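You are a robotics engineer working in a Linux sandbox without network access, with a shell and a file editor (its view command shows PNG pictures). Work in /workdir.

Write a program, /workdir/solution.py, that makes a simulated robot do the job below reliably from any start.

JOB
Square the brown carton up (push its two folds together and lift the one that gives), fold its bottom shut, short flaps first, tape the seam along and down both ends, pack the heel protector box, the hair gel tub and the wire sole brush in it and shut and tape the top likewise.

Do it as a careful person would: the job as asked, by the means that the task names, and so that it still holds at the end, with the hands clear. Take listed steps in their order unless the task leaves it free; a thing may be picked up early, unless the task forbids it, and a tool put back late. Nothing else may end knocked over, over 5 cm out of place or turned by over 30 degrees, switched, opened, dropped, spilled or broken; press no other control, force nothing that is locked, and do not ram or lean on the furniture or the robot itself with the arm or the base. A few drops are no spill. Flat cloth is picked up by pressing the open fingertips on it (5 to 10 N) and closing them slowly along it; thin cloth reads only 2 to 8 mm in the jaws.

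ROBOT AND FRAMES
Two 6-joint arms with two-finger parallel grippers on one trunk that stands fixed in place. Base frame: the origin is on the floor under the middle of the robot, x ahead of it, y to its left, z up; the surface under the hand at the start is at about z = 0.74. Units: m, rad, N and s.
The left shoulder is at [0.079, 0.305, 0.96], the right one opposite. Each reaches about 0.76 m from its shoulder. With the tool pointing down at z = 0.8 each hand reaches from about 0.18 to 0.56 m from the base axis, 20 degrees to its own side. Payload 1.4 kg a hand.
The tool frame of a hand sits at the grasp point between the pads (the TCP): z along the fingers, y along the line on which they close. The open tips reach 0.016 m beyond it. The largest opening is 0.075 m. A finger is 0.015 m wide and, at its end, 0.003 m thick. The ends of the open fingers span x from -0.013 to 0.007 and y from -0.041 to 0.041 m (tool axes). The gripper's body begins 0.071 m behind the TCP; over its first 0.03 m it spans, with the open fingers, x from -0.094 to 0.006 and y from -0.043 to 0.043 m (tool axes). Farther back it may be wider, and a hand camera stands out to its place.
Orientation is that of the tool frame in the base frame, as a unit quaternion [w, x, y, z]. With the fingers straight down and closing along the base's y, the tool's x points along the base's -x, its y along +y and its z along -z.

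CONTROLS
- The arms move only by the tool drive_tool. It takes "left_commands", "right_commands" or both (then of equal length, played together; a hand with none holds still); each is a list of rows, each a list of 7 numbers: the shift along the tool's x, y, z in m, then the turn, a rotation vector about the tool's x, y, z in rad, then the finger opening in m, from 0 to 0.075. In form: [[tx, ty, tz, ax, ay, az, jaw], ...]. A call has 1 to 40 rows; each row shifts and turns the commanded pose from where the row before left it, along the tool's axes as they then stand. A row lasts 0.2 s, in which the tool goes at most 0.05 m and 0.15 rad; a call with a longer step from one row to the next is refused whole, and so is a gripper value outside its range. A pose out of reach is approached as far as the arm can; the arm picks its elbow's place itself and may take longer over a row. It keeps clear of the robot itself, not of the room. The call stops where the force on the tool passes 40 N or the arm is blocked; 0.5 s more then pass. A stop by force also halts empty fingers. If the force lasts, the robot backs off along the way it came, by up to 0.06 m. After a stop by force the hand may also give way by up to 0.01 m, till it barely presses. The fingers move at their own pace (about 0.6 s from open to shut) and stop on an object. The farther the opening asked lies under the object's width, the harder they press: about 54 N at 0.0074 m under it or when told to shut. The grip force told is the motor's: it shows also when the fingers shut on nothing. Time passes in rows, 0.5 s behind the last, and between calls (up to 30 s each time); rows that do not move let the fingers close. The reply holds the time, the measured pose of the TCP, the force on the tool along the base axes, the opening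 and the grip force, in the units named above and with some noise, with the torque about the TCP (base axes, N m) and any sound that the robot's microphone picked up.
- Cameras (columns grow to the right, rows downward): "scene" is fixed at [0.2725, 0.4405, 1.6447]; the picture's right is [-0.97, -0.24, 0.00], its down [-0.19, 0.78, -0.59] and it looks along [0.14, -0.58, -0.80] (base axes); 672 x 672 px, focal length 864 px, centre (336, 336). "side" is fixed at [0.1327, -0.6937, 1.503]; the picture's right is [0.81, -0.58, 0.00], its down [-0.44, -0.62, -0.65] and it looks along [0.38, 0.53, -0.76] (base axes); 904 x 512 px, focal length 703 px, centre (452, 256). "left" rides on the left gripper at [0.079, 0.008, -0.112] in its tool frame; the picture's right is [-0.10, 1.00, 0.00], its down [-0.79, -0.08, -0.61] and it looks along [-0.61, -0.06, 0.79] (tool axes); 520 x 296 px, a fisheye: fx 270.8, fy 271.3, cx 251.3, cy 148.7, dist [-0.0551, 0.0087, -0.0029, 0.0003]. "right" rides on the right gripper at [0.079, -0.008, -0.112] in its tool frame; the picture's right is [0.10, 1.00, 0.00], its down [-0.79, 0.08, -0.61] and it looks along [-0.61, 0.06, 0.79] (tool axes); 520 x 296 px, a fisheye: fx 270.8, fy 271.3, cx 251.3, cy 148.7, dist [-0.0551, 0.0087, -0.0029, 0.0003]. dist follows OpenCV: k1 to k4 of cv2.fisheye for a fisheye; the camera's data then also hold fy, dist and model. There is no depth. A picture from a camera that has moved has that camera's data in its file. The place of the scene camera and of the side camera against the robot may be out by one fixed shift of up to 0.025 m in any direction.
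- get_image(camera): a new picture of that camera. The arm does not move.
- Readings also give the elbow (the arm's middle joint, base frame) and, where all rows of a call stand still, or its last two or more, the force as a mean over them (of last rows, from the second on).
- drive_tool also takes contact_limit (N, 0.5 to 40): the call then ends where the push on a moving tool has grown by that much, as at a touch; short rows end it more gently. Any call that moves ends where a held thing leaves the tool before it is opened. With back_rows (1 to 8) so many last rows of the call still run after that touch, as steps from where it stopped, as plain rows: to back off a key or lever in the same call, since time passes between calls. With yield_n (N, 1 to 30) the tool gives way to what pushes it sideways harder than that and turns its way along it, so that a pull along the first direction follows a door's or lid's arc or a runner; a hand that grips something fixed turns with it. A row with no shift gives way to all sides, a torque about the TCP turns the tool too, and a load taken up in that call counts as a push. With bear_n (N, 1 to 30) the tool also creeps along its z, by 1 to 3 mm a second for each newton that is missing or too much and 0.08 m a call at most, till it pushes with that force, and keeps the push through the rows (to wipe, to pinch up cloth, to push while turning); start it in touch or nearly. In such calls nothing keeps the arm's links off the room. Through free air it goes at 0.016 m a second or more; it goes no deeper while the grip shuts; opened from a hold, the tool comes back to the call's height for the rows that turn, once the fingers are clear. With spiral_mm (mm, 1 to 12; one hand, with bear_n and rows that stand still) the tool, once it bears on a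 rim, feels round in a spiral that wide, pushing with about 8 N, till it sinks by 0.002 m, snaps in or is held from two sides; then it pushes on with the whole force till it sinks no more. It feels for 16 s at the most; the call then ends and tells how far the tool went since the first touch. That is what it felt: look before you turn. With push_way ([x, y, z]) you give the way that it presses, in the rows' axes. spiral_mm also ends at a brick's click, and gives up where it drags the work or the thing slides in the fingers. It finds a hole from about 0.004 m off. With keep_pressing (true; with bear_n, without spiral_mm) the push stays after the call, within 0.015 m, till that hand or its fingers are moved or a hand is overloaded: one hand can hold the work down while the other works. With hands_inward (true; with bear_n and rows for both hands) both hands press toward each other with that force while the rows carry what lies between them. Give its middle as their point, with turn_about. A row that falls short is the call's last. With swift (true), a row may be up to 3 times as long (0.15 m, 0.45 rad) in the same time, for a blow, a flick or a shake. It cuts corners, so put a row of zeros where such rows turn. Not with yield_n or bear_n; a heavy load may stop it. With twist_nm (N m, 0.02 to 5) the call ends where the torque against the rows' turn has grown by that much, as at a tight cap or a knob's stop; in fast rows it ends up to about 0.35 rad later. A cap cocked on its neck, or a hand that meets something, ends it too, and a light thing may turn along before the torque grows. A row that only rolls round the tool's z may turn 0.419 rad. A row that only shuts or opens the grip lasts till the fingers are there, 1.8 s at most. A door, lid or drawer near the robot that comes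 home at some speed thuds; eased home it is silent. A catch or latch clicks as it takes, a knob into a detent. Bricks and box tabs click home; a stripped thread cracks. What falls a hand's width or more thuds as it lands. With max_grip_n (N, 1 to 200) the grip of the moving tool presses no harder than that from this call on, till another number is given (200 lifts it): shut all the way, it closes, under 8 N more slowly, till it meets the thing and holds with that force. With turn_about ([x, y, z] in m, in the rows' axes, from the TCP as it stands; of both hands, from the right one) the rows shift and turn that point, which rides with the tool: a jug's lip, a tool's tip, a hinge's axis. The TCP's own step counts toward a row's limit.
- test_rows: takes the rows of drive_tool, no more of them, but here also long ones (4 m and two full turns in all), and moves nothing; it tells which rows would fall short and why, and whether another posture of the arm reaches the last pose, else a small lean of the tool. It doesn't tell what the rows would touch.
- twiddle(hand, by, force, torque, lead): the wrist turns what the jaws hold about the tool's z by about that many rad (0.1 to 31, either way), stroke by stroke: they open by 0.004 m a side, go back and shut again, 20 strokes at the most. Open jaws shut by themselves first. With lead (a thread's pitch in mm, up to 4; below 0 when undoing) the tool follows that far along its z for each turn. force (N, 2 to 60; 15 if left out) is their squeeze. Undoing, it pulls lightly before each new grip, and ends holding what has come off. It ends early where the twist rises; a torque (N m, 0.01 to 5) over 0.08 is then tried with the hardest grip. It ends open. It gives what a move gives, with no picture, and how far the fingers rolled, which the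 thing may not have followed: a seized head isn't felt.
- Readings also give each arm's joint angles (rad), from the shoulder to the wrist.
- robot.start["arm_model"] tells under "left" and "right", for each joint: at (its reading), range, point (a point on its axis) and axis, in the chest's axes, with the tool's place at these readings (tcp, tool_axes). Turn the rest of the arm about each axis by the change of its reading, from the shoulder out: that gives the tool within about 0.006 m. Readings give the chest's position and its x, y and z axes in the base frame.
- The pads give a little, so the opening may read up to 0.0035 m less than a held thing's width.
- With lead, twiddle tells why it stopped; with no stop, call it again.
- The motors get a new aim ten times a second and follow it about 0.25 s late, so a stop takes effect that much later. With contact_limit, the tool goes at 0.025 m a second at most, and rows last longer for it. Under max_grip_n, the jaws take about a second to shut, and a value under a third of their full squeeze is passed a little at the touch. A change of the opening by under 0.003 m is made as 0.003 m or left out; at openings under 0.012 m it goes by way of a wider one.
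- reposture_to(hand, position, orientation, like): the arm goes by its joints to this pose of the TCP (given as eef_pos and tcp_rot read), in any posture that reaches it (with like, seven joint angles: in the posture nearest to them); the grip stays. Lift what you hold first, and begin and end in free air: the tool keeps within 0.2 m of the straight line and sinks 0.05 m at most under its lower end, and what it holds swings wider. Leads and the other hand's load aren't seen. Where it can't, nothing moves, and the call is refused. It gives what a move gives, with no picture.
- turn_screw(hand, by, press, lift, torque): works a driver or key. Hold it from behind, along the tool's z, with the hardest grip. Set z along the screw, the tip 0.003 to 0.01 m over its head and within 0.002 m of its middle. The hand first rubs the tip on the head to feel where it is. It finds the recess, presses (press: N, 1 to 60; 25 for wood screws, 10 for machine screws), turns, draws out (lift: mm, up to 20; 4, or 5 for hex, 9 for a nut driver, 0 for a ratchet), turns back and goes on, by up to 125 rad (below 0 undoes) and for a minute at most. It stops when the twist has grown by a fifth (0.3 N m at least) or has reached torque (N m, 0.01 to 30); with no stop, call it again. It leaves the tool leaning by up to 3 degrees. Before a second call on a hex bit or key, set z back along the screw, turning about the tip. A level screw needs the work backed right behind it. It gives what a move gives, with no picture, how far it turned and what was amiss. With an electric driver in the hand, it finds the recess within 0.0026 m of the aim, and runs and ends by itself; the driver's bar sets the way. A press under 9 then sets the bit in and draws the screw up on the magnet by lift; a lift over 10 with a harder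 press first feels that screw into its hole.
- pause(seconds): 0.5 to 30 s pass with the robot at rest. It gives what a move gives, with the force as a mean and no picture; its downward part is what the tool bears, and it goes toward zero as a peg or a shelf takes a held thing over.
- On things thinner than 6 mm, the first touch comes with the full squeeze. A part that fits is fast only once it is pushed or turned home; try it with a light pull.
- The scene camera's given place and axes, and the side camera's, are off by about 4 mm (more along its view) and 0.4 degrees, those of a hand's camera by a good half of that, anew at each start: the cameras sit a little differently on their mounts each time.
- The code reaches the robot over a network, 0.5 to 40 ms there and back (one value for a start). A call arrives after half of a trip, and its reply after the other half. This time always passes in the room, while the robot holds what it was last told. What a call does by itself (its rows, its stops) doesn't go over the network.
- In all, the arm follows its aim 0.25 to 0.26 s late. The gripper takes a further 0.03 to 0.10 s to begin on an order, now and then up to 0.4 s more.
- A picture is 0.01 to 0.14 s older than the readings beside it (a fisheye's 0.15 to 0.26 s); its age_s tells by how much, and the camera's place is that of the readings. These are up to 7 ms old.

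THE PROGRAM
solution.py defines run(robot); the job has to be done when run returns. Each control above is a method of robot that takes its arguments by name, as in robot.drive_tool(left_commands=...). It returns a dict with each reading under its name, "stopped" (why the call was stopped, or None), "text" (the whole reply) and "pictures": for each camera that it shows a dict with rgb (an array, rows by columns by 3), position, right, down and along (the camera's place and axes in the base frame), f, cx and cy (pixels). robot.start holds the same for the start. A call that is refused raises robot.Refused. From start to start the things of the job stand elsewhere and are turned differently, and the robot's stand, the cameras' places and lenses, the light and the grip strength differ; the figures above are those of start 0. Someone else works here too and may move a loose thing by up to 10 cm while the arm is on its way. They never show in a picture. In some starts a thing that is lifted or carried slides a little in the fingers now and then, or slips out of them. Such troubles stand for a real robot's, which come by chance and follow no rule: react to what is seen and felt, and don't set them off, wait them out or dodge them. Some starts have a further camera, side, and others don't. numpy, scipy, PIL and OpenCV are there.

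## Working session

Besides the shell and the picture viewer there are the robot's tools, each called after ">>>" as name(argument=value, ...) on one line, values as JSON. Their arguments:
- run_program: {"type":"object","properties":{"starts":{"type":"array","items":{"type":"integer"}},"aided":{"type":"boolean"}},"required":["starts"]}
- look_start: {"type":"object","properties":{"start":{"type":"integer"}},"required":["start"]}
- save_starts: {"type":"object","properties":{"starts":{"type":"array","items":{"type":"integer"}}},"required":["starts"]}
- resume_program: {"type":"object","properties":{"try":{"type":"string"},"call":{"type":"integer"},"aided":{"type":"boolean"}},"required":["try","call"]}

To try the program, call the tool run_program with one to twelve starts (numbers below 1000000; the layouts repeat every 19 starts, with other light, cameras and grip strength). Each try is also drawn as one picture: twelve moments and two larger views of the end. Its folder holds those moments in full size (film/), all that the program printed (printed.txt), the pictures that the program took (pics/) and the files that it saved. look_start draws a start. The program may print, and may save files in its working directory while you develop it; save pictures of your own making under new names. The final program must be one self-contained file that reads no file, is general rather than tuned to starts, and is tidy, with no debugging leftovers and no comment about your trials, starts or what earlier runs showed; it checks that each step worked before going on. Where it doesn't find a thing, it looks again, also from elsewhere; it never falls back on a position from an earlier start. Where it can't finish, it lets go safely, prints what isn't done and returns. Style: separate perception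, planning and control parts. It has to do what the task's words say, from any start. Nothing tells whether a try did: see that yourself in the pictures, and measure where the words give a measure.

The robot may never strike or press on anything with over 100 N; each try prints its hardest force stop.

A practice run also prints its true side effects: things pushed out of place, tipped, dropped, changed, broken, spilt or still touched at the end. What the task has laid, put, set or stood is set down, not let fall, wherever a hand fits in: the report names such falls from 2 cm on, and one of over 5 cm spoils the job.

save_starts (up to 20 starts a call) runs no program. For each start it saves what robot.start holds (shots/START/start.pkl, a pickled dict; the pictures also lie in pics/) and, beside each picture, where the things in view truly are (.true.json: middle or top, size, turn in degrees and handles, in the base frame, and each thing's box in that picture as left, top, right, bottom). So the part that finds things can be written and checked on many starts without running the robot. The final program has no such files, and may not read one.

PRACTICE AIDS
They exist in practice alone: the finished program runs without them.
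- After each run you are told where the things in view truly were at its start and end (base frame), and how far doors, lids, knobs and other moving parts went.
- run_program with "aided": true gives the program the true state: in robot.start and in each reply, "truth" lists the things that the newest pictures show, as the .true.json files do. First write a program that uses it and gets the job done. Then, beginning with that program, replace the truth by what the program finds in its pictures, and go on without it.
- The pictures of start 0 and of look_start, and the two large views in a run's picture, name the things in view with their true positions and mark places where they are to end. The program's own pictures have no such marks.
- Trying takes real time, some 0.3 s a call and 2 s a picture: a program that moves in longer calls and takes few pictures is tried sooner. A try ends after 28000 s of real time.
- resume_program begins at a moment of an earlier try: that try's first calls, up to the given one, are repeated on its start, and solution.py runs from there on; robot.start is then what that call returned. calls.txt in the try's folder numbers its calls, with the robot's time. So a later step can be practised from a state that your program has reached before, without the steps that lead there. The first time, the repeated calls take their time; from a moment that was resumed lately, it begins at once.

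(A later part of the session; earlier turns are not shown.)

```bash
cd /workdir && cat src/d0_hands.py src/c_control.py
```

```text
# =============================================================================
# Control: what all steps are made of
# =============================================================================

# Each hand waits clear of the other one's work, with its camera toward the carton.
PARKS = {"left": pose((0.33, 0.3, 1.04), hand(-0.9, 0.6)), "right": pose((0.28, -0.55, 0.99), hand(0.35, 0.75))}
LOOKOUTS = vec((0.42, -0.2), (0.44, 0.14), (0.44, -0.55), (0.6, -0.6), (0.33, -0.65), (0.58, -0.1), (0.58, 0.2), (0.33, 0.2), (0.45, 0.42))


def part(paths, first, last=None):
    return {arm: path[first:last] for arm, path in paths.items()}


class Load:
    """A thing in a hand: its frame in the hand's, and the stages by which it was taken."""

    def __init__(self, kind, hold, path):
        self.kind, self.hold, self.path = kind, hold, path


class Hands:
    """Both arms, guided by the eye."""

    def __init__(self, rig, eye):
        self.rig, self.eye = rig, eye
        self.left, self.right = rig.arms
        self.loads = {}

    @property
    def carton(self):
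        return self.eye.carton

    def solids(self):
        return [TABLE_TOP, *TRUNK, *self.eye.blocks(), *(self.carton.blocks() if self.carton else ())]

    def waiting(self, arm):
        """The claim of the other arm while it waits."""
        other = self.rig.other(arm)
        return other.claim([(PARKS[other.side], NO_FORCE)], OPEN)

    # ----- looking

    def park(self, *arms):
        for arm in arms or self.rig.arms:
            if gap(arm.aim, PARKS[arm.side])[0] > 0.015:
                self.rig.travel(arm, PARKS[arm.side], self.solids(), OPEN)

    def view(self, arm, target, sought=()):
        """Look at a point with that hand's camera from close by, once the other hand is out of the way."""
        other = self.rig.other(arm)
        self.park(other)
        path = plan_lookout(arm, target, self.solids(), other.claim())
        self.rig.travel(arm, path[0][0] if path else PARKS[arm.side], self.solids(), OPEN)
        self.eye.look(sought=sought)

    def find(self, name, arm=None):
        """Look for a thing where it should be, and then from elsewhere."""
        eye, spots = self.eye, [vec(*spot, TABLE) for spot in LOOKOUTS]
        if eye.knows(name):
            spots = [eye.frame(name)[:3, 3]] + sorted(spots, key=lambda spot: math.dist(spot, eye.frame(name)[:3, 3]))
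        for spot in spots:
            self.view(arm or (self.left if spot[1] > -0.05 else self.right), spot, [name])
            if eye.seen(name):
                return
            if eye.lost(name) and name != "carton":
                eye.forget(name)
            arm = None
        raise Trouble("the %s is not found" % name)

    def inspect(self, expected, arm):
        """See what a step has made of the carton."""
        self.eye.expect(expected)
        self.find("carton", arm)

    def glance(self, expected):
        """Look at the carton with the hands where they are."""
        self.eye.expect(expected)
        self.eye.look()

    # ----- getting to a thing

    def approach(self, paths, *jaws):
        """Bring the hands to the first stages of their paths."""
        if not paths or not all(paths.values()):
            raise OutOfReach("the hands cannot get there")
        for (arm, path), jaw in reversed(list(zip(paths.items(), jaws))):
            self.rig.travel(arm, path[0][0], self.solids(), jaw)
        for arm in paths:
            self.rig.settle(arm)
        return paths

    def reach(self, name, plan, *jaws):
        """Approach the paths that plan() gives, look from there, and plan again if the thing is not where it was."""
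        for _ in range(4):
            before, paths = self.eye.frame(name), self.approach(plan(), *jaws)
            self.eye.look([arm.side for arm in paths])
            if self.eye.lost(name):
                break
            moved = amiss(before, self.eye.frame(name))
            if moved < 0.015:
                return paths if moved < 0.004 else self.approach(plan(), *jaws)
        raise Trouble("the %s is not where it was" % name)

    def pinch(self, *arms):
        """Shut the fingers on flaps."""
        self.rig.follow({}, dict.fromkeys(arms, SHUT))
        if not all(0.0012 < arm.width < 0.006 for arm in arms):
            raise Trouble("the fingers missed a flap")

    # ----- taking and leaving

    def take(self, arm, kind, plan):
        """Grip a thing and lift it by the first three stages of the path that plan() gives; returns all of that path."""
        rig = self.rig
        self.park(rig.other(arm))
        path = self.reach(kind.name, lambda: {arm: plan()}, kind.jaw)[arm]
        rig.move(arm, path[1], speed=0.08)
        rig.settle(arm)
        rig.grip(arm, SHUT)
        DBG('took', kind.name, arm.width)
        if abs(arm.width - kind.girth) > 0.008:
            raise Trouble("the fingers missed the " + kind.name)
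        self.loads[arm] = Load(kind, inverse(arm.pose) @ self.eye.forget(kind.name), path[:3])
        self.bear(arm)
        rig.move(arm, path[2], speed=0.08)
        self.bear(arm)
        return path

    def bear(self, arm, look=False):
        """Make sure that a hand still has its load, if need be see how that sits, and return it."""
        load = self.loads[arm]
        hold = self.eye.see_held(load.kind.name, arm, load.hold) if look else None
        if arm.width < load.kind.girth / 2:
            raise Trouble("the %s has slipped out" % load.kind.name)
        if look: DBG('held', None if hold is None else (I((inverse(load.hold) @ hold)[:3, 3], 1000), I(rotvec((inverse(load.hold) @ hold)[:3, :3]) / DEG)))
        load.hold = load.hold if hold is None else hold
        arm.carry(placed(load.hold, load.kind.balls), load.kind.weight, apply(load.hold, load.kind.heavy_at))
        return load

    def release(self, arm, jaw):
        """Open the fingers and note where the load is left."""
        load = self.loads.pop(arm)
        arm.carry()
        self.eye.set_down(load.kind.name, arm.pose @ load.hold)
        self.rig.grip(arm, jaw)

    def put(self, arm, path=None):
        """Set the load down by the stages of taking it somewhere, or else where it came from."""
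        rig, load = self.rig, self.bear(arm)
        back, there, lifted = path or load.path
        rig.travel(arm, lifted[0], self.solids(), speed=0.18)
        self.bear(arm)
        rig.settle(arm)
        rig.move(arm, there, speed=0.06)
        arm.carry()
        rig.move(arm, (there[0], -Z * 2), speed=0.06)
        rig.move(arm, there)
        self.release(arm, load.kind.jaw)
        rig.move(arm, back, speed=0.1)
        self.eye.look([arm.side])

    def withdraw(self, arm):
        """Ease off and draw a hand out of what it was doing."""
        arm.relax()
        self.rig.move(arm, arm.pose, speed=0.1)
        if arm not in self.loads and arm.jaw < arm.width - 0.001:
            self.rig.grip(arm, arm.width + 0.016)
        path = plan_withdrawal(arm, Obstacles(self.solids(), self.rig.other(arm).claim()))
        if path:
            self.rig.move(arm, *path, speed=0.08)

    def let_go(self):
        """Put down what the hands hold and park them."""
        for arm, load in list(self.loads.items()):
            if arm.width < load.kind.girth / 2:
                self.release(arm, load.kind.jaw)
        for arm in self.rig.arms:
            if gap(arm.pose, PARKS[arm.side])[0] > 0.03:
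                self.withdraw(arm)
        for arm in list(self.loads):
            self.park(self.rig.other(arm))
            self.put(arm)
        self.park()

    def achieve(self, done, step, tries):
        """Repeat a step till it is seen to have worked; after a mishap, let go and find the carton first."""
        upset = False
        for tried in range(tries + 1):
            try:
                if upset:
                    self.let_go()
                    if self.carton:
                        self.inspect(self.carton, self.right)
                    SHOW('again'); MARK()
                if done():
                    return True
                upset = False
                if tried < tries:
                    step()
                    MARK()
            except Trouble as trouble:
                print("A step did not work:", trouble)
                WHERE(trouble)
                upset = True
        return False


# =============================================================================
# Control
# =============================================================================

ROW_TIME, MAX_ROWS = 0.2, 40
STIFFNESS = vec(80, 80, 80, 10, 10, 10)  # N m per rad, from the shoulder to the wrist
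LEVERS = vec(0.5, 0.5, 0.35, 0.25, 0.19, 0.06)  # about how far the fingertips are from each joint's axis
FINGERTIP = vec(0, 0, 0.016)
NO_FORCE = np.zeros(3)
# An arm that ends a call much farther from its command counts as blocked: in a firm push, and in a light one.
MAX_STRAIN, LIGHT_STRAIN = 0.114, 0.085


class Trouble(Exception):
    """A step that did not work."""


class OutOfReach(Trouble):
    """A step that cannot be done where the thing now is."""


class Arm:
    """One arm: its model, its last reading, its true pose by that, the pose aimed at and the pose that it was told for it."""

    def __init__(self, side, reading, model):
        self.side = side
        self.flaws = Flaws(Kinematics(model[side], np.array(reading["chest position"])))
        self.body = Body(self.flaws.nominal)
        self.kin = self.body.kin = self.flaws.kin
        self.carry()
        self.read(reading)
        self.aim, self.told, self.adrift = self.pose, self.reading, False
        self.push = NO_FORCE  # the force that the working point of the tool is to exert
        self.trim = np.zeros(6)  # what is added to the joints against friction and unforeseen loads
        self.jaw = OPEN if self.width > OPEN - 0.003 else self.width

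    def read(self, reading):
        w, x, y, z = reading[self.side + "_tcp_rot"]
        self.reading = pose(reading[self.side + "_eef_pos"], Rotation.from_quat([x, y, z, w]).as_matrix())
        self.force = np.array(reading.get(self.side + "_mean force", reading[self.side + "_ft_force"]))
        self.moment = np.array(reading[self.side + "_moment"])
        self.width = reading[self.side + "_grip_width"]
        self.q = np.array(reading[self.side + "_joint angles"])[[0, 1, 3, 4, 5, 6]]
        self.stance = self.q, self.kin.burden(self.q, self.weight_at, self.weight)
        self.pose = self.flaws.true(self.reading, *self.stance)

    def calibrate(self, flaws):
        """Take a better guess at the arm's flaws; the arm itself stays where it is."""
        before, self.flaws, self.kin, self.body.kin = self.pose, flaws, flaws.kin, flaws.kin
        self.pose = flaws.true(self.reading, *self.stance)
        self.aim = self.pose @ inverse(before) @ self.aim

    def carry(self, cargo=np.zeros((0, 4)), weight=0.0, weight_at=np.zeros(3)):
        """Note what the hand holds: its balls, its weight and where that acts."""
        self.cargo, self.weight, self.weight_at, self.point = cargo, weight, weight_at, FINGERTIP

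    def relax(self):
        """Aim at where the hand is."""
        self.aim, self.push, self.trim = self.pose, NO_FORCE, np.zeros(6)

    @property
    def lag(self):
        """From where the working point is to where it is aimed, leaving out the way in which it pushes."""
        lag = apply(self.aim, self.point) - apply(self.pose, self.point)
        return lag - self.push * (self.push @ lag) / max(self.push @ self.push, 1e-9)

    def give(self, T, push):
        """The posture at a pose, and how far its soft joints give way under the load and the push."""
        q = self.kin.joints(T)
        torque = sum((force[..., None, :] @ self.kin.jacobian(q, apply(T, point))[..., :3, :])[..., 0, :]
                     for point, force in ((self.point, push), (self.weight_at, Z * self.weight)))
        return q, torque / STIFFNESS

    def loaded(self, T, push, strain=MAX_STRAIN):
        """The pose to tell so that the soft arm stands at T while it bears its load and pushes."""
        q, give = self.give(T, push)
        behind = (T if gap(T, self.pose)[0] < 0.04 else self.aim)[:3, 3] - self.pose[:3, 3]
        motors = q - self.flaws.sag * self.kin.burden(q, self.weight_at, self.weight)
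        shares = np.arange(25, -1, -1)[:, None] / 25
        told = self.flaws.nominal.forward(motors + shares * (give + self.trim)) @ inverse(self.kin.forward(q)) @ T
        bearable = np.linalg.norm(told[:, :3, 3] - told[-1, :3, 3] + behind, axis=1) < strain
        return told[bearable.argmax() if bearable.any() else -1]

    def retrim(self, most, gain=0.8):
        """Make up for what the arm trails behind its aim, with about so many newtons at most."""
        limit = most * LEVERS / STIFFNESS
        wanted = shifted(self.aim, apply(self.pose, self.point) + self.lag - apply(self.aim, self.point))
        self.trim = np.clip(self.trim + gain * (self.kin.joints(wanted) - self.kin.joints(self.pose)), -limit, limit)

    def margin(self, T, push=NO_FORCE):
        """How far (rad) the arm stays from its limits at a pose, and at the pose that it is told for that."""
        q, give = self.give(T, push)
        return np.minimum(self.kin.margin(T), self.kin.slack(q + give))

    def held(self, jaw=None):
        """The balls that ride on the tool: its cargo, then the hand."""
        return np.vstack([self.cargo, self.body.hand(max(self.jaw, self.width) if jaw is None else jaw)])

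    def claim(self, path=None, jaw=None):
        """The room that the arm takes from the other one along a path: truly, and as the robot reckons it."""
        held, stances = self.held(jaw), [self.give(*stage) for stage in path or [(self.aim, self.push)]]
        return np.hstack([(self.body.balls(q, held), self.body.reckoned(q + give, held)) for q, give in stances])


class Rig:
    """The robot, driven by tool poses in the base frame. A stage is a pose, or a pose and a push."""

    def __init__(self, robot, model=None):
        self.robot = robot
        self.left, self.right = self.arms = [Arm(s, robot.start, model or robot.start["arm_model"]) for s in SIDES]
        self.reply = robot.start

    def note(self, reply):
        self.reply = reply
        for arm in self.arms:
            arm.read(reply)
        return reply

    def follow(self, paths, jaws=None, speed=0.15, spin=0.6, strain=MAX_STRAIN, **options):
        """Lead the arms through their lists of stages, in step. Returns why it stopped just short of the end, or None."""
        jaws, paths = jaws or {}, dict(paths)
        for a in self.arms:
            if a.adrift:
                self._take_over(a)
                paths.setdefault(a, [(a.aim, a.push)])
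        arms = [a for a in self.arms if a in paths or a in jaws]
        steps = {a: [(a.aim, a.push, a.told)] for a in arms}
        stages = max([len(p) for p in paths.values()] + [1])
        for i in range(stages):
            goals, most = {}, strain if i == stages - 1 else MAX_STRAIN
            for a in arms:
                stage = paths[a][min(i, len(paths[a]) - 1)] if a in paths else (a.aim, a.push)
                aim, push = stage if isinstance(stage, tuple) else (stage, NO_FORCE)
                goals[a] = (aim, push, a.loaded(aim, push, most) if a in paths else a.told)
            gaps = [gap(steps[a][-1][2], goals[a][2]) for a in arms]
            count = max(1, *(math.ceil(max(d / speed, r / spin) / ROW_TIME - 1e-6) for d, r in gaps))
            for a in arms:
                start, goal = steps[a][-1], goals[a]
                steps[a] += [(blend(start[0], goal[0], s), (1 - s) * start[1] + s * goal[1], blend(start[2], goal[2], s))
                             for s in np.arange(1, count + 1) / count]
        for a in arms:
            a.jaw = float(np.clip(jaws.get(a, a.jaw), SHUT, OPEN))
        for first in range(0, len(steps[arms[0]]) - 1, MAX_ROWS):
            parts = {a: steps[a][first:first + MAX_ROWS + 1] for a in arms}
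            rows = {a.side + "_commands": [self._row(A[2], B[2], a.jaw) for A, B in zip(p, p[1:])]
                    for a, p in parts.items()}
            reply = self.note(self.robot.drive_tool(**rows, **options))
            stopped = reply["stopped"] or ("out of reach" if "out of reach" in reply["text"] else None)
            for a in arms:
                a.aim, a.push, a.told = steps[a][-1] if stopped else parts[a][-1]
            if stopped:
                for a in self.arms if reply["stopped"] else arms:
                    a.trim, a.adrift = a.trim / 2, True
                if "force" in stopped or max(gap(a.pose, a.aim)[0] for a in arms) > 0.035:
                    for a in self.arms:
                        a.relax()
                    raise Trouble(stopped)
                return stopped
        return None

    def _take_over(self, arm):
        """After a stop the robot's command for the arm is not known; give it a new one where the arm stands."""
        x, y, z, w = Rotation.from_matrix(arm.reading[:3, :3]).as_quat()
        arm.told, arm.adrift = arm.reading, False
        try:
            self.note(self.robot.reposture_to(hand=arm.side, position=arm.told[:3, 3].tolist(), orientation=[w, x, y, z],
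                                              like=np.insert(arm.q, 2, 0.0).tolist()))
        except self.robot.Refused as refusal:
            print("The %s arm keeps the command that it was stopped with: %s" % (arm.side, refusal))

    @staticmethod
    def _row(A, B, jaw):
        step = inverse(A) @ B
        return [float(v) for v in (*step[:3, 3], *rotvec(step[:3, :3]), jaw)]

    def move(self, arm, *path, jaw=None, **options):
        return self.follow({arm: list(path)}, {} if jaw is None else {arm: jaw}, **options)

    def other(self, arm):
        return self.right if arm is self.left else self.left

    def travel(self, arm, goal, blocks, jaw=None, speed=0.24):
        """Take an arm through free air to a pose, round the blocks and the other arm."""
        arm.trim = np.zeros(6)
        held = arm.held(None if jaw is None else max(jaw, arm.width))
        route = find_route(arm.body, held, Obstacles(blocks, self.other(arm).claim()),
                           arm.kin.joints(arm.aim), arm.kin.joints(goal))
        if route is None:
            raise Trouble("the %s arm has no free way" % arm.side)
        path = []
        for a, b in zip(route, route[1:]):
            count = max(1, math.ceil(np.abs(b - a).max() / 0.02))
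            path += [arm.kin.forward(a + (b - a) * k / count) for k in range(1, count + 1)]
        rows = [arm.aim]
        for T, ahead in zip(path, path[1:]):
            far, turn = gap(rows[-1], ahead)
            if max(far / speed, turn / 0.7) > 0.9 * ROW_TIME:
                rows.append(T)
        self.move(arm, *rows[1:], goal, jaw=jaw, speed=speed, spin=0.7)

    def creep(self, paths, most=10.0, jaws=None, near=0.005, tries=3, speed=0.06, **options):
        """Lead the arms through their stages, catching up at each, so that they keep to the way against resistance."""
        for i in range(max(len(p) for p in paths.values())):
            lags = dict.fromkeys(paths, np.inf)
            for _ in range(tries):
                stopped = self.follow({a: [p[min(i, len(p) - 1)]] for a, p in paths.items()},
                                      {a: j[i] for a, j in (jaws or {}).items()}, speed=speed, **options)
                if stopped:
                    return stopped
                for a in paths:
                    stuck = np.linalg.norm(a.lag) > max(0.7 * lags[a], 0.01)
                    a.retrim(most, 2.0 if stuck else 0.8)
                    lags[a] = np.linalg.norm(a.lag)
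                if max(lags.values()) < near:
                    break
        return None

    def settle(self, arm, rounds=2):
        """Take out what the soft arm trails behind its aim in free air."""
        for _ in range(rounds):
            if max(np.multiply(gap(arm.pose, arm.aim), (1, 0.1))) < 0.002:
                break
            arm.retrim(8.0)
            self.move(arm, arm.aim)

    def grip(self, arm, jaw, **options):
        return self.follow({}, {arm: jaw}, **options)

    def rest(self, seconds=0.5):
        self.note(self.robot.pause(seconds=seconds))
```

```bash
cd /workdir && cat src/b1_things.py src/b4_eye.py
```

```text
TABLE = 0.74
RIGHT, FAR, LEFT, NEAR = range(4)


PLAIN, CARD, TAPE, RED, PINK, BLUE, WOOD, BRISTLE, SLATE = range(9)  # paints


class Block:
    """A box, or the upright drum inside of it."""

    def __init__(self, frame, size, paint=PLAIN, drum=False):
        self.frame, self.half, self.paint, self.drum = frame, np.asarray(size, float) / 2, paint, drum


class Thing:
    """A rigid thing at a place. Its parts are blocks in its own frame."""

    def __init__(self, parts, frame):
        self.parts, self.frame = parts, frame

    def moved(self, frame):
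        return Thing(self.parts, frame)

    def nudged(self, change):
        return self.moved(nudged(self.frame, change))

    def blocks(self):
        return [Block(self.frame @ part.frame, 2 * part.half, part.paint, part.drum) for part in self.parts]


TABLE_TOP = Block(pose((0.73, 0, TABLE - 0.05)), (1.0, 2.4, 0.1))
BACKGROUND = Block(pose((0.95, 0, TABLE)), (0.4, 2.4, 0.54))  # the back of the table is left to the other things on it
TRUNK = [Block(pose((-0.115, 0, 0.58)), (0.6, 1.0, 0.6)), Block(pose((-0.1, 0, 1.2)), (0.2, 0.08, 1.0))]


class Carton:
    """The carton: origin in its middle, x along the long walls, z from the bottom to the top.

    Sides 0 to 3 face +x, +y, -x and -y. The ends are -1 (bottom) and 1 (top). The skew is how far the short walls
    are from square, and a flap's angle counts inward from the plane of its wall.
    """

    LENGTH, WIDTH, CARD, FLAP = 0.2, 0.13, 0.0036, 0.066
    HINGE = (0.0443, 0.0482)  # from the middle to the flaps of a short and of a long wall

    def __init__(self, frame, skew=0.0, flaps=None):
        self.frame, self.skew = frame, skew
        self.flaps = {end: np.zeros(4) if flaps is None else np.array(flaps[end], float) for end in (-1, 1)}

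    def moved(self, frame):
        return Carton(frame, self.skew, self.flaps)

    def nudged(self, change):
        """The carton with its near wall moved by six numbers, its skew changed by the next and its flaps by the rest."""
        other = Carton(np.eye(4), self.skew + change[6], {-1: self.flaps[-1] + change[7:11], 1: self.flaps[1] + change[11:]})
        return other.moved(nudged(self.wall(NEAR), change) @ inverse(other.wall(NEAR)))

    def folded(self, angles):
        """The same carton with some of the flaps at its +z end, by side, at other angles."""
        other = self.moved(self.frame)
        for side, angle in angles.items():
            other.flaps[1][side] = angle
        return other

    @classmethod
    def lying(cls, x, y, yaw, skew=0.0):
        """The carton on its near wall, whose middle is at x and y, with the +z end to the right of its x."""
        turn = rot(Z * yaw) @ rot(X * math.pi / 2)
        middle = vec(math.sin(skew), math.cos(skew), 0) * cls.WIDTH / 2 + Y * cls.CARD
        return cls(pose(vec(x, y, TABLE) + turn @ middle, turn), skew)

    def standing(self, x, y, yaw):
        """The same carton stood on its -z end."""
        return self.moved(pose((x, y, TABLE + self.HINGE[1] + (self.CARD if self.shut(-1) else self.FLAP)), rot(Z * yaw)))

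    def shut(self, end):
        return self.flaps[end].min() > 72 * DEG

    @property
    def height(self):
        """How far its lowest corner is over the table, leaving out the flaps of a carton that is about to lie on a wall."""
        bearing = [panel for (_, end), panel in self.panels().items() if abs(self.frame[2, 2]) > 0.2 or not end]
        return min(panel.frame[2, 3] - np.abs(panel.frame[2, :3]) @ panel.half for panel in bearing) - TABLE

    def holds(self, point):
        return bool((np.abs(apply(inverse(self.frame), point)) < (self.LENGTH / 2, self.WIDTH / 2, self.HINGE[1] + 0.01)).all())

    def settled(self):
        """The same carton at rest on the table, on the wall or the end that faces down."""
        down = min([self.wall(side)[:3, 1] for side in range(4)] + [self.frame[:3, 2], -self.frame[:3, 2]], key=lambda way: way[2])
        level = self.moved(turn_about(self.frame[:3, 3], np.cross(down, -Z) / np.sinc(math.acos(min(1.0, -down[2])) / math.pi)) @ self.frame)
        return level.moved(shifted(level.frame, -Z * level.height))

    def ways_to_rest(self):
        """The carton on each of its faces and, unless an end is shut, also lying less square."""
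        ways = [self.moved(pose(self.frame[:3, 3], rot(turn * 90 * DEG))).settled() for turn in (0 * X, X, 2 * X, -X, Y, -Y)]
        if not (self.shut(-1) or self.shut(1)):
            ways += [Carton.lying(*self.frame[:2, 3], 0, skew * DEG) for skew in (30, 60, 88)]
        return ways

    @property
    def upright(self):
        return abs(self.frame[2, 2]) > 0.7

    @property
    def flat(self):
        return self.skew > 75 * DEG

    def flipped(self):
        """The same carton with the names of its two ends exchanged."""
        flaps = {end: self.flaps[-end][[RIGHT, NEAR, LEFT, FAR]] for end in (-1, 1)}
        return Carton(self.frame @ pose(R=rot(X * math.pi)), -self.skew, flaps)

    def reversed(self):
        """The same carton with the names of its opposite sides exchanged."""
        return Carton(self.frame @ pose(R=rot(Z * math.pi)), self.skew, {end: np.roll(self.flaps[end], 2) for end in (-1, 1)})

    def on_near_wall(self):
        """The same lying carton with its sides so named that it lies on the near one. An open sleeve leans toward its +x."""
        carton = self.flipped() if self.skew < 0 and not self.shut(-1) else self
        return carton.reversed() if carton.frame[2, 1] < 0 else carton

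    def facing(self, yaw):
        """The same standing carton with its sides so named that its x is nearest to a yaw."""
        return self.reversed() if math.cos(yaw_of(self.frame) - yaw) < 0 else self

    @property
    def foot(self):
        """Of a lying carton: x, y and yaw of the wall that it lies on."""
        return (*self.wall(NEAR)[:2, 3], yaw_of(self.frame))

    def span(self, side):
        return self.LENGTH if side % 2 else self.WIDTH

    def wall(self, side, end=1):
        """A wall's frame: origin in the middle of its inner face, y outward, z toward that end."""
        sin, cos = math.sin(self.skew), math.cos(self.skew)
        sign = 1 if side < 2 else -1
        x, y, out_x, out_y = sign * (vec(sin * self.WIDTH / 2, cos * self.WIDTH / 2, 0, 1) if side % 2 else vec(self.LENGTH / 2, 0, cos, -sin))
        return self.frame @ vec([end * out_y, out_x, 0, x], [-end * out_x, out_y, 0, y], [0, 0, end, 0], [0, 0, 0, 1])

    def flap(self, side, end, angle=None):
        """A flap's frame: origin in the middle of its hinge, y outward, z toward its free edge."""
        angle = self.flaps[end][side] if angle is None else angle
        sin, cos = math.sin(angle), math.cos(angle)
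        return self.wall(side, end) @ vec([1, 0, 0, 0], [0, cos, -sin, 0], [0, sin, cos, self.HINGE[side % 2]], [0, 0, 0, 1])

    def panels(self):
        """The walls (side, 0) and the flaps (side, end) as blocks."""
        out = {}
        for side in range(4):
            out[side, 0] = Block(self.wall(side) @ pose(Y * self.CARD / 2),
                                 (self.span(side), self.CARD, 2 * self.HINGE[side % 2]), CARD)
            for end in (-1, 1):
                out[side, end] = Block(self.flap(side, end) @ pose((0, self.CARD / 2, self.FLAP / 2)),
                                       (self.span(side) - 0.005, self.CARD, self.FLAP), CARD)
        return out

    def blocks(self):
        return list(self.panels().values())


class Gun:
    """The tape gun as it lies on its side: origin in its middle, x to its nose, z up. It tapes toward its -y."""

    name, jaw, girth, weight, heavy_at = "gun", 0.075, 0.022, 3.6, vec(0.015, 0, 0)
    LEVEL, ROLLER, RADIUS = TABLE + 0.029, vec(0.1415, -0.0505, 0), 0.012
    balls = np.array([(x, -0.0177, 0, 0.015) for x in (-0.145, -0.12, -0.095, -0.07)]
                     + [(0.034 + 0.032 * math.cos(a), 0.008 + 0.032 * math.sin(a), 0, 0.029) for a in np.arange(8) * math.pi / 4]
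                     + [(0.1, -0.035, 0, 0.028), (0.135, -0.045, 0, 0.026), (-0.02, -0.01, -0.007, 0.022)])
    PARTS = [Block(pose((-0.0905, -0.0177, 0)), (0.127, 0.022, 0.032), RED), Block(pose(ROLLER), (0.023, 0.023, 0.05), PLAIN, True),
             Block(pose((0.034, 0.008, 0)), (0.11, 0.11, 0.048), TAPE, True), Block(pose((0.034, 0.008, 0.001)), (0.076, 0.076, 0.048), RED, True),
             Block(pose((0.105, -0.0075, 0), rot(Z * -65 * DEG)), (0.09, 0.001, 0.048), TAPE)]
    # The hand can take it in the first ways where it lies, but can tape with it only in the last.
    CARRYING = np.array([pose((-0.062, -0.0177, 0), hand(0, pitch * DEG)) for pitch in (-16, -8, 0, 10, 20, 30)])
    TAPING = pose([(-0.048, -0.0177, -0.002)], rot(-Y * 15 * DEG) @ hand(math.pi))

    @classmethod
    def lying(cls, x, y, yaw):
        return pose((x, y, cls.LEVEL), rot(Z * yaw))

    @staticmethod
    def blocks(frame):
        return [Block(frame @ pose(middle), size) for middle, size in (((-0.09, -0.0177, -0.007), (0.13, 0.024, 0.044)),
                                                                       ((0.034, 0.008, 0), (0.11, 0.11, 0.058)),
                                                                       ((0.11, -0.035, 0), (0.09, 0.056, 0.058)))]


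class Good:
    """A thing to be packed: origin in the middle of its underside, x along its length.

    The fingertips take it at grip. In the carton they set it down at slot, with the hand leaning so far to the near side.
    """

    weight, heavy_at = 0.5, vec(0, 0, 0.01)

    def __init__(self, name, size, ways, grip, slot, lean, parts):
        self.parts, self.girth = parts, size[1]
        self.name, self.size, self.grip, self.slot, self.lean = name, vec(*size), vec(*grip), vec(*slot), lean * DEG
        self.alike = pose(R=rot(np.outer(np.arange(ways) * 2 * math.pi / ways, Z)))  # turns that leave its shape the same
        self.jaw = min(0.075, size[1] + 0.026)
        reach = (size[0] - size[1]) / 2
        self.balls = np.array([(x, 0, size[2] / 2, 0.6 * size[1]) for x in np.linspace(-reach, reach, 5)])

    def blocks(self, frame):
        return [Block(frame @ pose(Z * self.size[2] / 2), self.size)]


# Nothing tall may lie at the left end of the carton, where a flap is bent far in.
BOX = Good("heel protector box", (0.075, 0.05, 0.032), 2, (0.012, 0, 0.018), (-0.028, -0.017), -1,
           [Block(pose(Z * 0.016), (0.075, 0.05, 0.032), PINK)])
TUB = Good("hair gel tub", (0.054, 0.054, 0.037), 24, (0, 0, 0.022), (0.062, -0.017), -2,
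           [Block(pose(Z * 0.0305), (0.054, 0.054, 0.012), BLUE, True), Block(pose(Z * 0.0125), (0.047, 0.047, 0.025), BLUE, True)])
BRUSH = Good("wire sole brush", (0.14, 0.03, 0.026), 2, (0.02, 0, 0.003), (0.035, 0.037), 18,
             [Block(pose((0.033, 0, 0.007)), (0.074, 0.029, 0.014), WOOD), Block(pose((0.04, 0, 0.015)), (0.052, 0.025, 0.01), BRISTLE),
              *(Block(pose((-0.036, 0.0045 * s, 0.007), rot(Z * 5.5 * DEG * s)), (0.067, 0.0135, 0.014), WOOD) for s in (1, -1))])
GOODS = (BOX, TUB, BRUSH)
BOARD = Block(pose(Z * 0.004), (0.17, 0.22, 0.008), SLATE)  # what the goods lie on


def spread_of(thing, shift, turn):
    """By how much the numbers of a thing at rest may be off, if its place is known so well."""
    if not isinstance(thing, Carton):
        return vec(shift, shift, 0.003, 0.01, 0.01, turn)
    if thing.flat:
        return vec(shift, shift, 0.0005, 0.003, 0.003, turn, *[0.01] * 9)
    taped = [thing.shut(end) for end in (-1, 1)]
    flaps = [0.03 if taped[0] or thing.upright else 0.1] * 4 + [0.08 if taped[1] else 0.3] * 4
    return vec(shift, shift, 0.0015, 0.015, 0.015, turn, 0.02 if any(taped) else 0.12, *flaps)


class Eye:
    """Looks, and keeps a belief about the things on the table and about the robot's own flaws."""

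    KINDS = {"carton": Carton.lying(0.4, 0, 0, 88 * DEG), "gun": Thing(Gun.PARTS, Gun.lying(0.4, 0, 0)),
             **{good.name: Thing(good.parts, pose((0.4, 0, TABLE + 0.004))) for good in GOODS},
             "board": Thing([BOARD], pose((0.4, 0, TABLE)))}
    ENOUGH, FAIR = 25, 0.36  # a thing is seen with so many points of its edges in view, and so much support for them

    def __init__(self, rig):
        self.rig, self.belief, self.fit, self.last_seen = rig, Belief(), None, None
        for arm in rig.arms:
            self.belief = self.belief.with_(arm.side, arm.flaws, Flaws.SPREAD)
        self.fixed = [name for name in rig.robot.start["pictures"] if name not in SIDES]
        for name in self.fixed:
            camera = Thing([], View(rig.robot.start["pictures"][name], name).told)
            self.belief = self.belief.with_(name, camera, [0.012] * 3 + [0.007] * 3)

    @property
    def carton(self):
        return self.belief.guesses.get("carton")

    @property
    def board(self):
        """The board as a block; far below the table while it is not found."""
        return self.belief.guesses.get("board", Thing([BOARD], pose())).blocks()[0]

    def knows(self, name):
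        return name in self.belief.guesses

    def frame(self, name):
        return self.belief.guesses[name].frame

    def packed(self, name):
        return self.knows(name) and self.knows("carton") and self.carton.upright and self.carton.holds(self.frame(name)[:3, 3])

    def blocks(self, but=()):
        """All that stands on the table besides the carton, as plain blocks."""
        known = {"gun": Gun.blocks, "board": lambda _: [self.board], **{good.name: good.blocks for good in GOODS}}
        return [BACKGROUND] + [block for name, blocks in known.items() if self.knows(name) and name not in but and not self.packed(name)
                               for block in blocks(self.frame(name))]

    def expect(self, carton):
        self.belief = self.belief.with_("carton", carton, spread_of(carton, 0.015, 0.12))

    def forget(self, name):
        """Forget a thing that is taken or gone; returns where it lay."""
        frame, self.belief = self.frame(name), self.belief.without(name)
        return frame

    def set_down(self, name, frame):
        """Expect a thing that has left a hand to lie level, right under that place."""
        rest = self.KINDS[name].frame[2, 3]
        thing = self.KINDS[name].moved(pose((*frame[:2, 3], rest), rot(Z * yaw_of(frame))))
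        self.belief = self.belief.with_(name, thing, spread_of(thing, 0.008, 0.1))

    def see_held(self, name, arm, hold):
        """The frame of a held thing in the hand's, as the pictures show it; None if they do not."""
        self.belief = self.belief.with_(name, self.KINDS[name].moved(arm.pose @ hold), [0.005] * 3 + [0.06] * 3)
        self.look(held=name)
        frame = self.forget(name)
        return inverse(arm.pose) @ frame if self.seen(name) else None

    def seen(self, name, fit=None):
        support, count = (fit or self.fit).support(name)
        return count >= self.ENOUGH and support >= self.FAIR

    def lost(self, name, fit=None):
        support, count = (fit or self.fit).support(name)
        return count >= self.ENOUGH and support < self.FAIR

    def look(self, hands=SIDES, sought=(), held=None):
        """Take pictures, follow up all that they show and search them for the things sought."""
        self.rig.rest()
        self.digest([self._view(name, held is None) for name in (*self.fixed, *hands)], sought, held)
        for arm in self.rig.arms:
            arm.calibrate(self.belief.guesses[arm.side])

    def _view(self, name, cargo_hides):
        own = next((arm for arm in self.rig.arms if arm.side == name), None)
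        view = View(self.rig.robot.get_image(camera=name)["pictures"][name], name, own and own.stance)
        for arm in self.rig.arms:
            balls = arm.body.balls(arm.q, arm.body.hand(arm.width))[:9 if arm is own else None] + (0, 0, 0, 0.008)
            view.balls = np.vstack([view.balls, balls, placed(arm.pose, arm.cargo if cargo_hides else [])])
        if own:
            view.mask_hand(own.reading, own.width)
        return view

    def digest(self, views, sought=(), held=None):
        prior = self.belief
        for name in prior.things():
            prior = prior.loosened(name, np.pad((0.002, 0.002, 0, 0, 0, 0.015), (0, len(prior.spans[name]) - 6)))
        fit = self._first_fit(prior, views)
        for name, thing in prior.things().items():
            if name == "carton":
                fit = self._follow_carton(fit, thing)
            elif self.lost(name, fit) and name != held:
                fit = self._seek(fit, name, [thing], (thing.frame[:2, 3], 0.14))
        for name in sought:
            goods = [fit.belief.guesses[good.name].frame[:2, 3] for good in GOODS if good.name in fit.belief.guesses]
            if name not in prior.guesses and (name != "board" or goods):
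                fit = self._seek(fit, name, [self.KINDS[name]], (np.mean(goods, 0), 0.12) if name == "board" else None)
        self.belief, self.fit = fit.belief, fit
        if self.seen("carton"):
            self.last_seen = self.carton
        for name in self.belief.things():
            if name not in ("carton", held) and not self.packed(name):
                self._put_on_support(name)

    @staticmethod
    def _first_fit(prior, views):
        """The fit of what is known; where a wrist's offsets are still in doubt, the best of several."""
        doubtful = [number for view in views if view.stance for number in prior.spans[view.name][3:6]
                    if prior.covariance[number, number] > (1.5 * DEG) ** 2]
        if not doubtful:
            return Fit(prior, views)
        steps = np.eye(len(prior.covariance) + 6 * len(views))[doubtful] * 4 * DEG
        return max((Fit(prior, views, (40, 20, 10, 5), step) for step in (0 * steps[0], *steps, *-steps)), key=lambda fit: fit.score)

    def _follow_carton(self, fit, expected):
        """The fit with the carton as expected, or else as it was before, or else in any way in which it may have fallen."""
        for shapes, distance in (([expected, self.last_seen or expected], 0.12), (expected.ways_to_rest(), 0.25)):
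            fit = self._try_flaps(fit)
            support, count = fit.support("carton")
            if support > 0.48 or count < self.ENOUGH:
                return fit
            fit = self._seek(fit, "carton", shapes, (expected.frame[:2, 3], distance))
        return self._try_flaps(fit)

    def _seek(self, fit, name, shapes, near=None):
        """The fit with a thing put where it is seen best, in one of the ways in which it may lie."""
        others = [block for key, thing in fit.belief.things().items() if key not in (name, "board") for block in thing.blocks()]
        fit.place_cameras()
        places = [place for shape in shapes for place in likely_places(shape, fit.views, others, 4, near)]
        known, change, tries = fit.prior.without(name), np.delete(fit.change, fit.prior.spans.get(name, [])), []
        for place in places:
            spread = spread_of(place, 0.015, 0.12)
            tries.append(Fit(known.with_(name, place, spread), fit.views, (16, 8, 5), np.insert(change, len(known.covariance), 0 * spread)))
        DBG2('seek', name, [(round(p.rating, 2), round(t.score), np.round(t.support(name), 2).tolist()) for p, t in zip(places, tries)], round(fit.score))
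        return max([fit] + [attempt for attempt in tries if self.seen(name, attempt)], key=lambda attempt: attempt.score)

    def _try_flaps(self, fit):
        """The fit with other angles for those flaps at the carton's open end whose edges are not found."""
        for side in () if fit.prior.guesses["carton"].flat else range(4):
            support, count = fit.support("carton", [3 * side + 2])
            if support < 0.5 and count >= 8:
                tries, number = [], fit.prior.spans["carton"][11 + side]
                for angle in np.arange(-25, 120, 13) * DEG:
                    change = fit.change.copy()
                    change[number] = angle - fit.prior.guesses["carton"].flaps[1][side]
                    tries.append(Fit(fit.prior, fit.views, (6,), change))
                best = Fit(fit.prior, fit.views, (8, 5), max(tries, key=lambda attempt: attempt.score).change)
                fit = best if best.score > fit.score + 3 else fit
        return fit

    def _put_on_support(self, name):
        """Use that a thing lies level, on the table or on the board."""
        frame, board = self.frame(name), self.board
        inside = (board.half - np.abs(apply(inverse(board.frame), frame[:3, 3])))[:2].min() if self.knows("board") else 0
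        level = {"gun": Gun.LEVEL, "board": TABLE}.get(name, TABLE + 2 * board.half[2] * (inside > 0) if abs(inside) > 0.01 else None)
        if level is not None:
            for number, change in zip((2, 3, 4), (level - frame[2, 3], frame[1, 2], -frame[0, 2])):
                self.belief = self.belief.pinned(name, number, change, 0.001 if number == 2 else 0.005)
```

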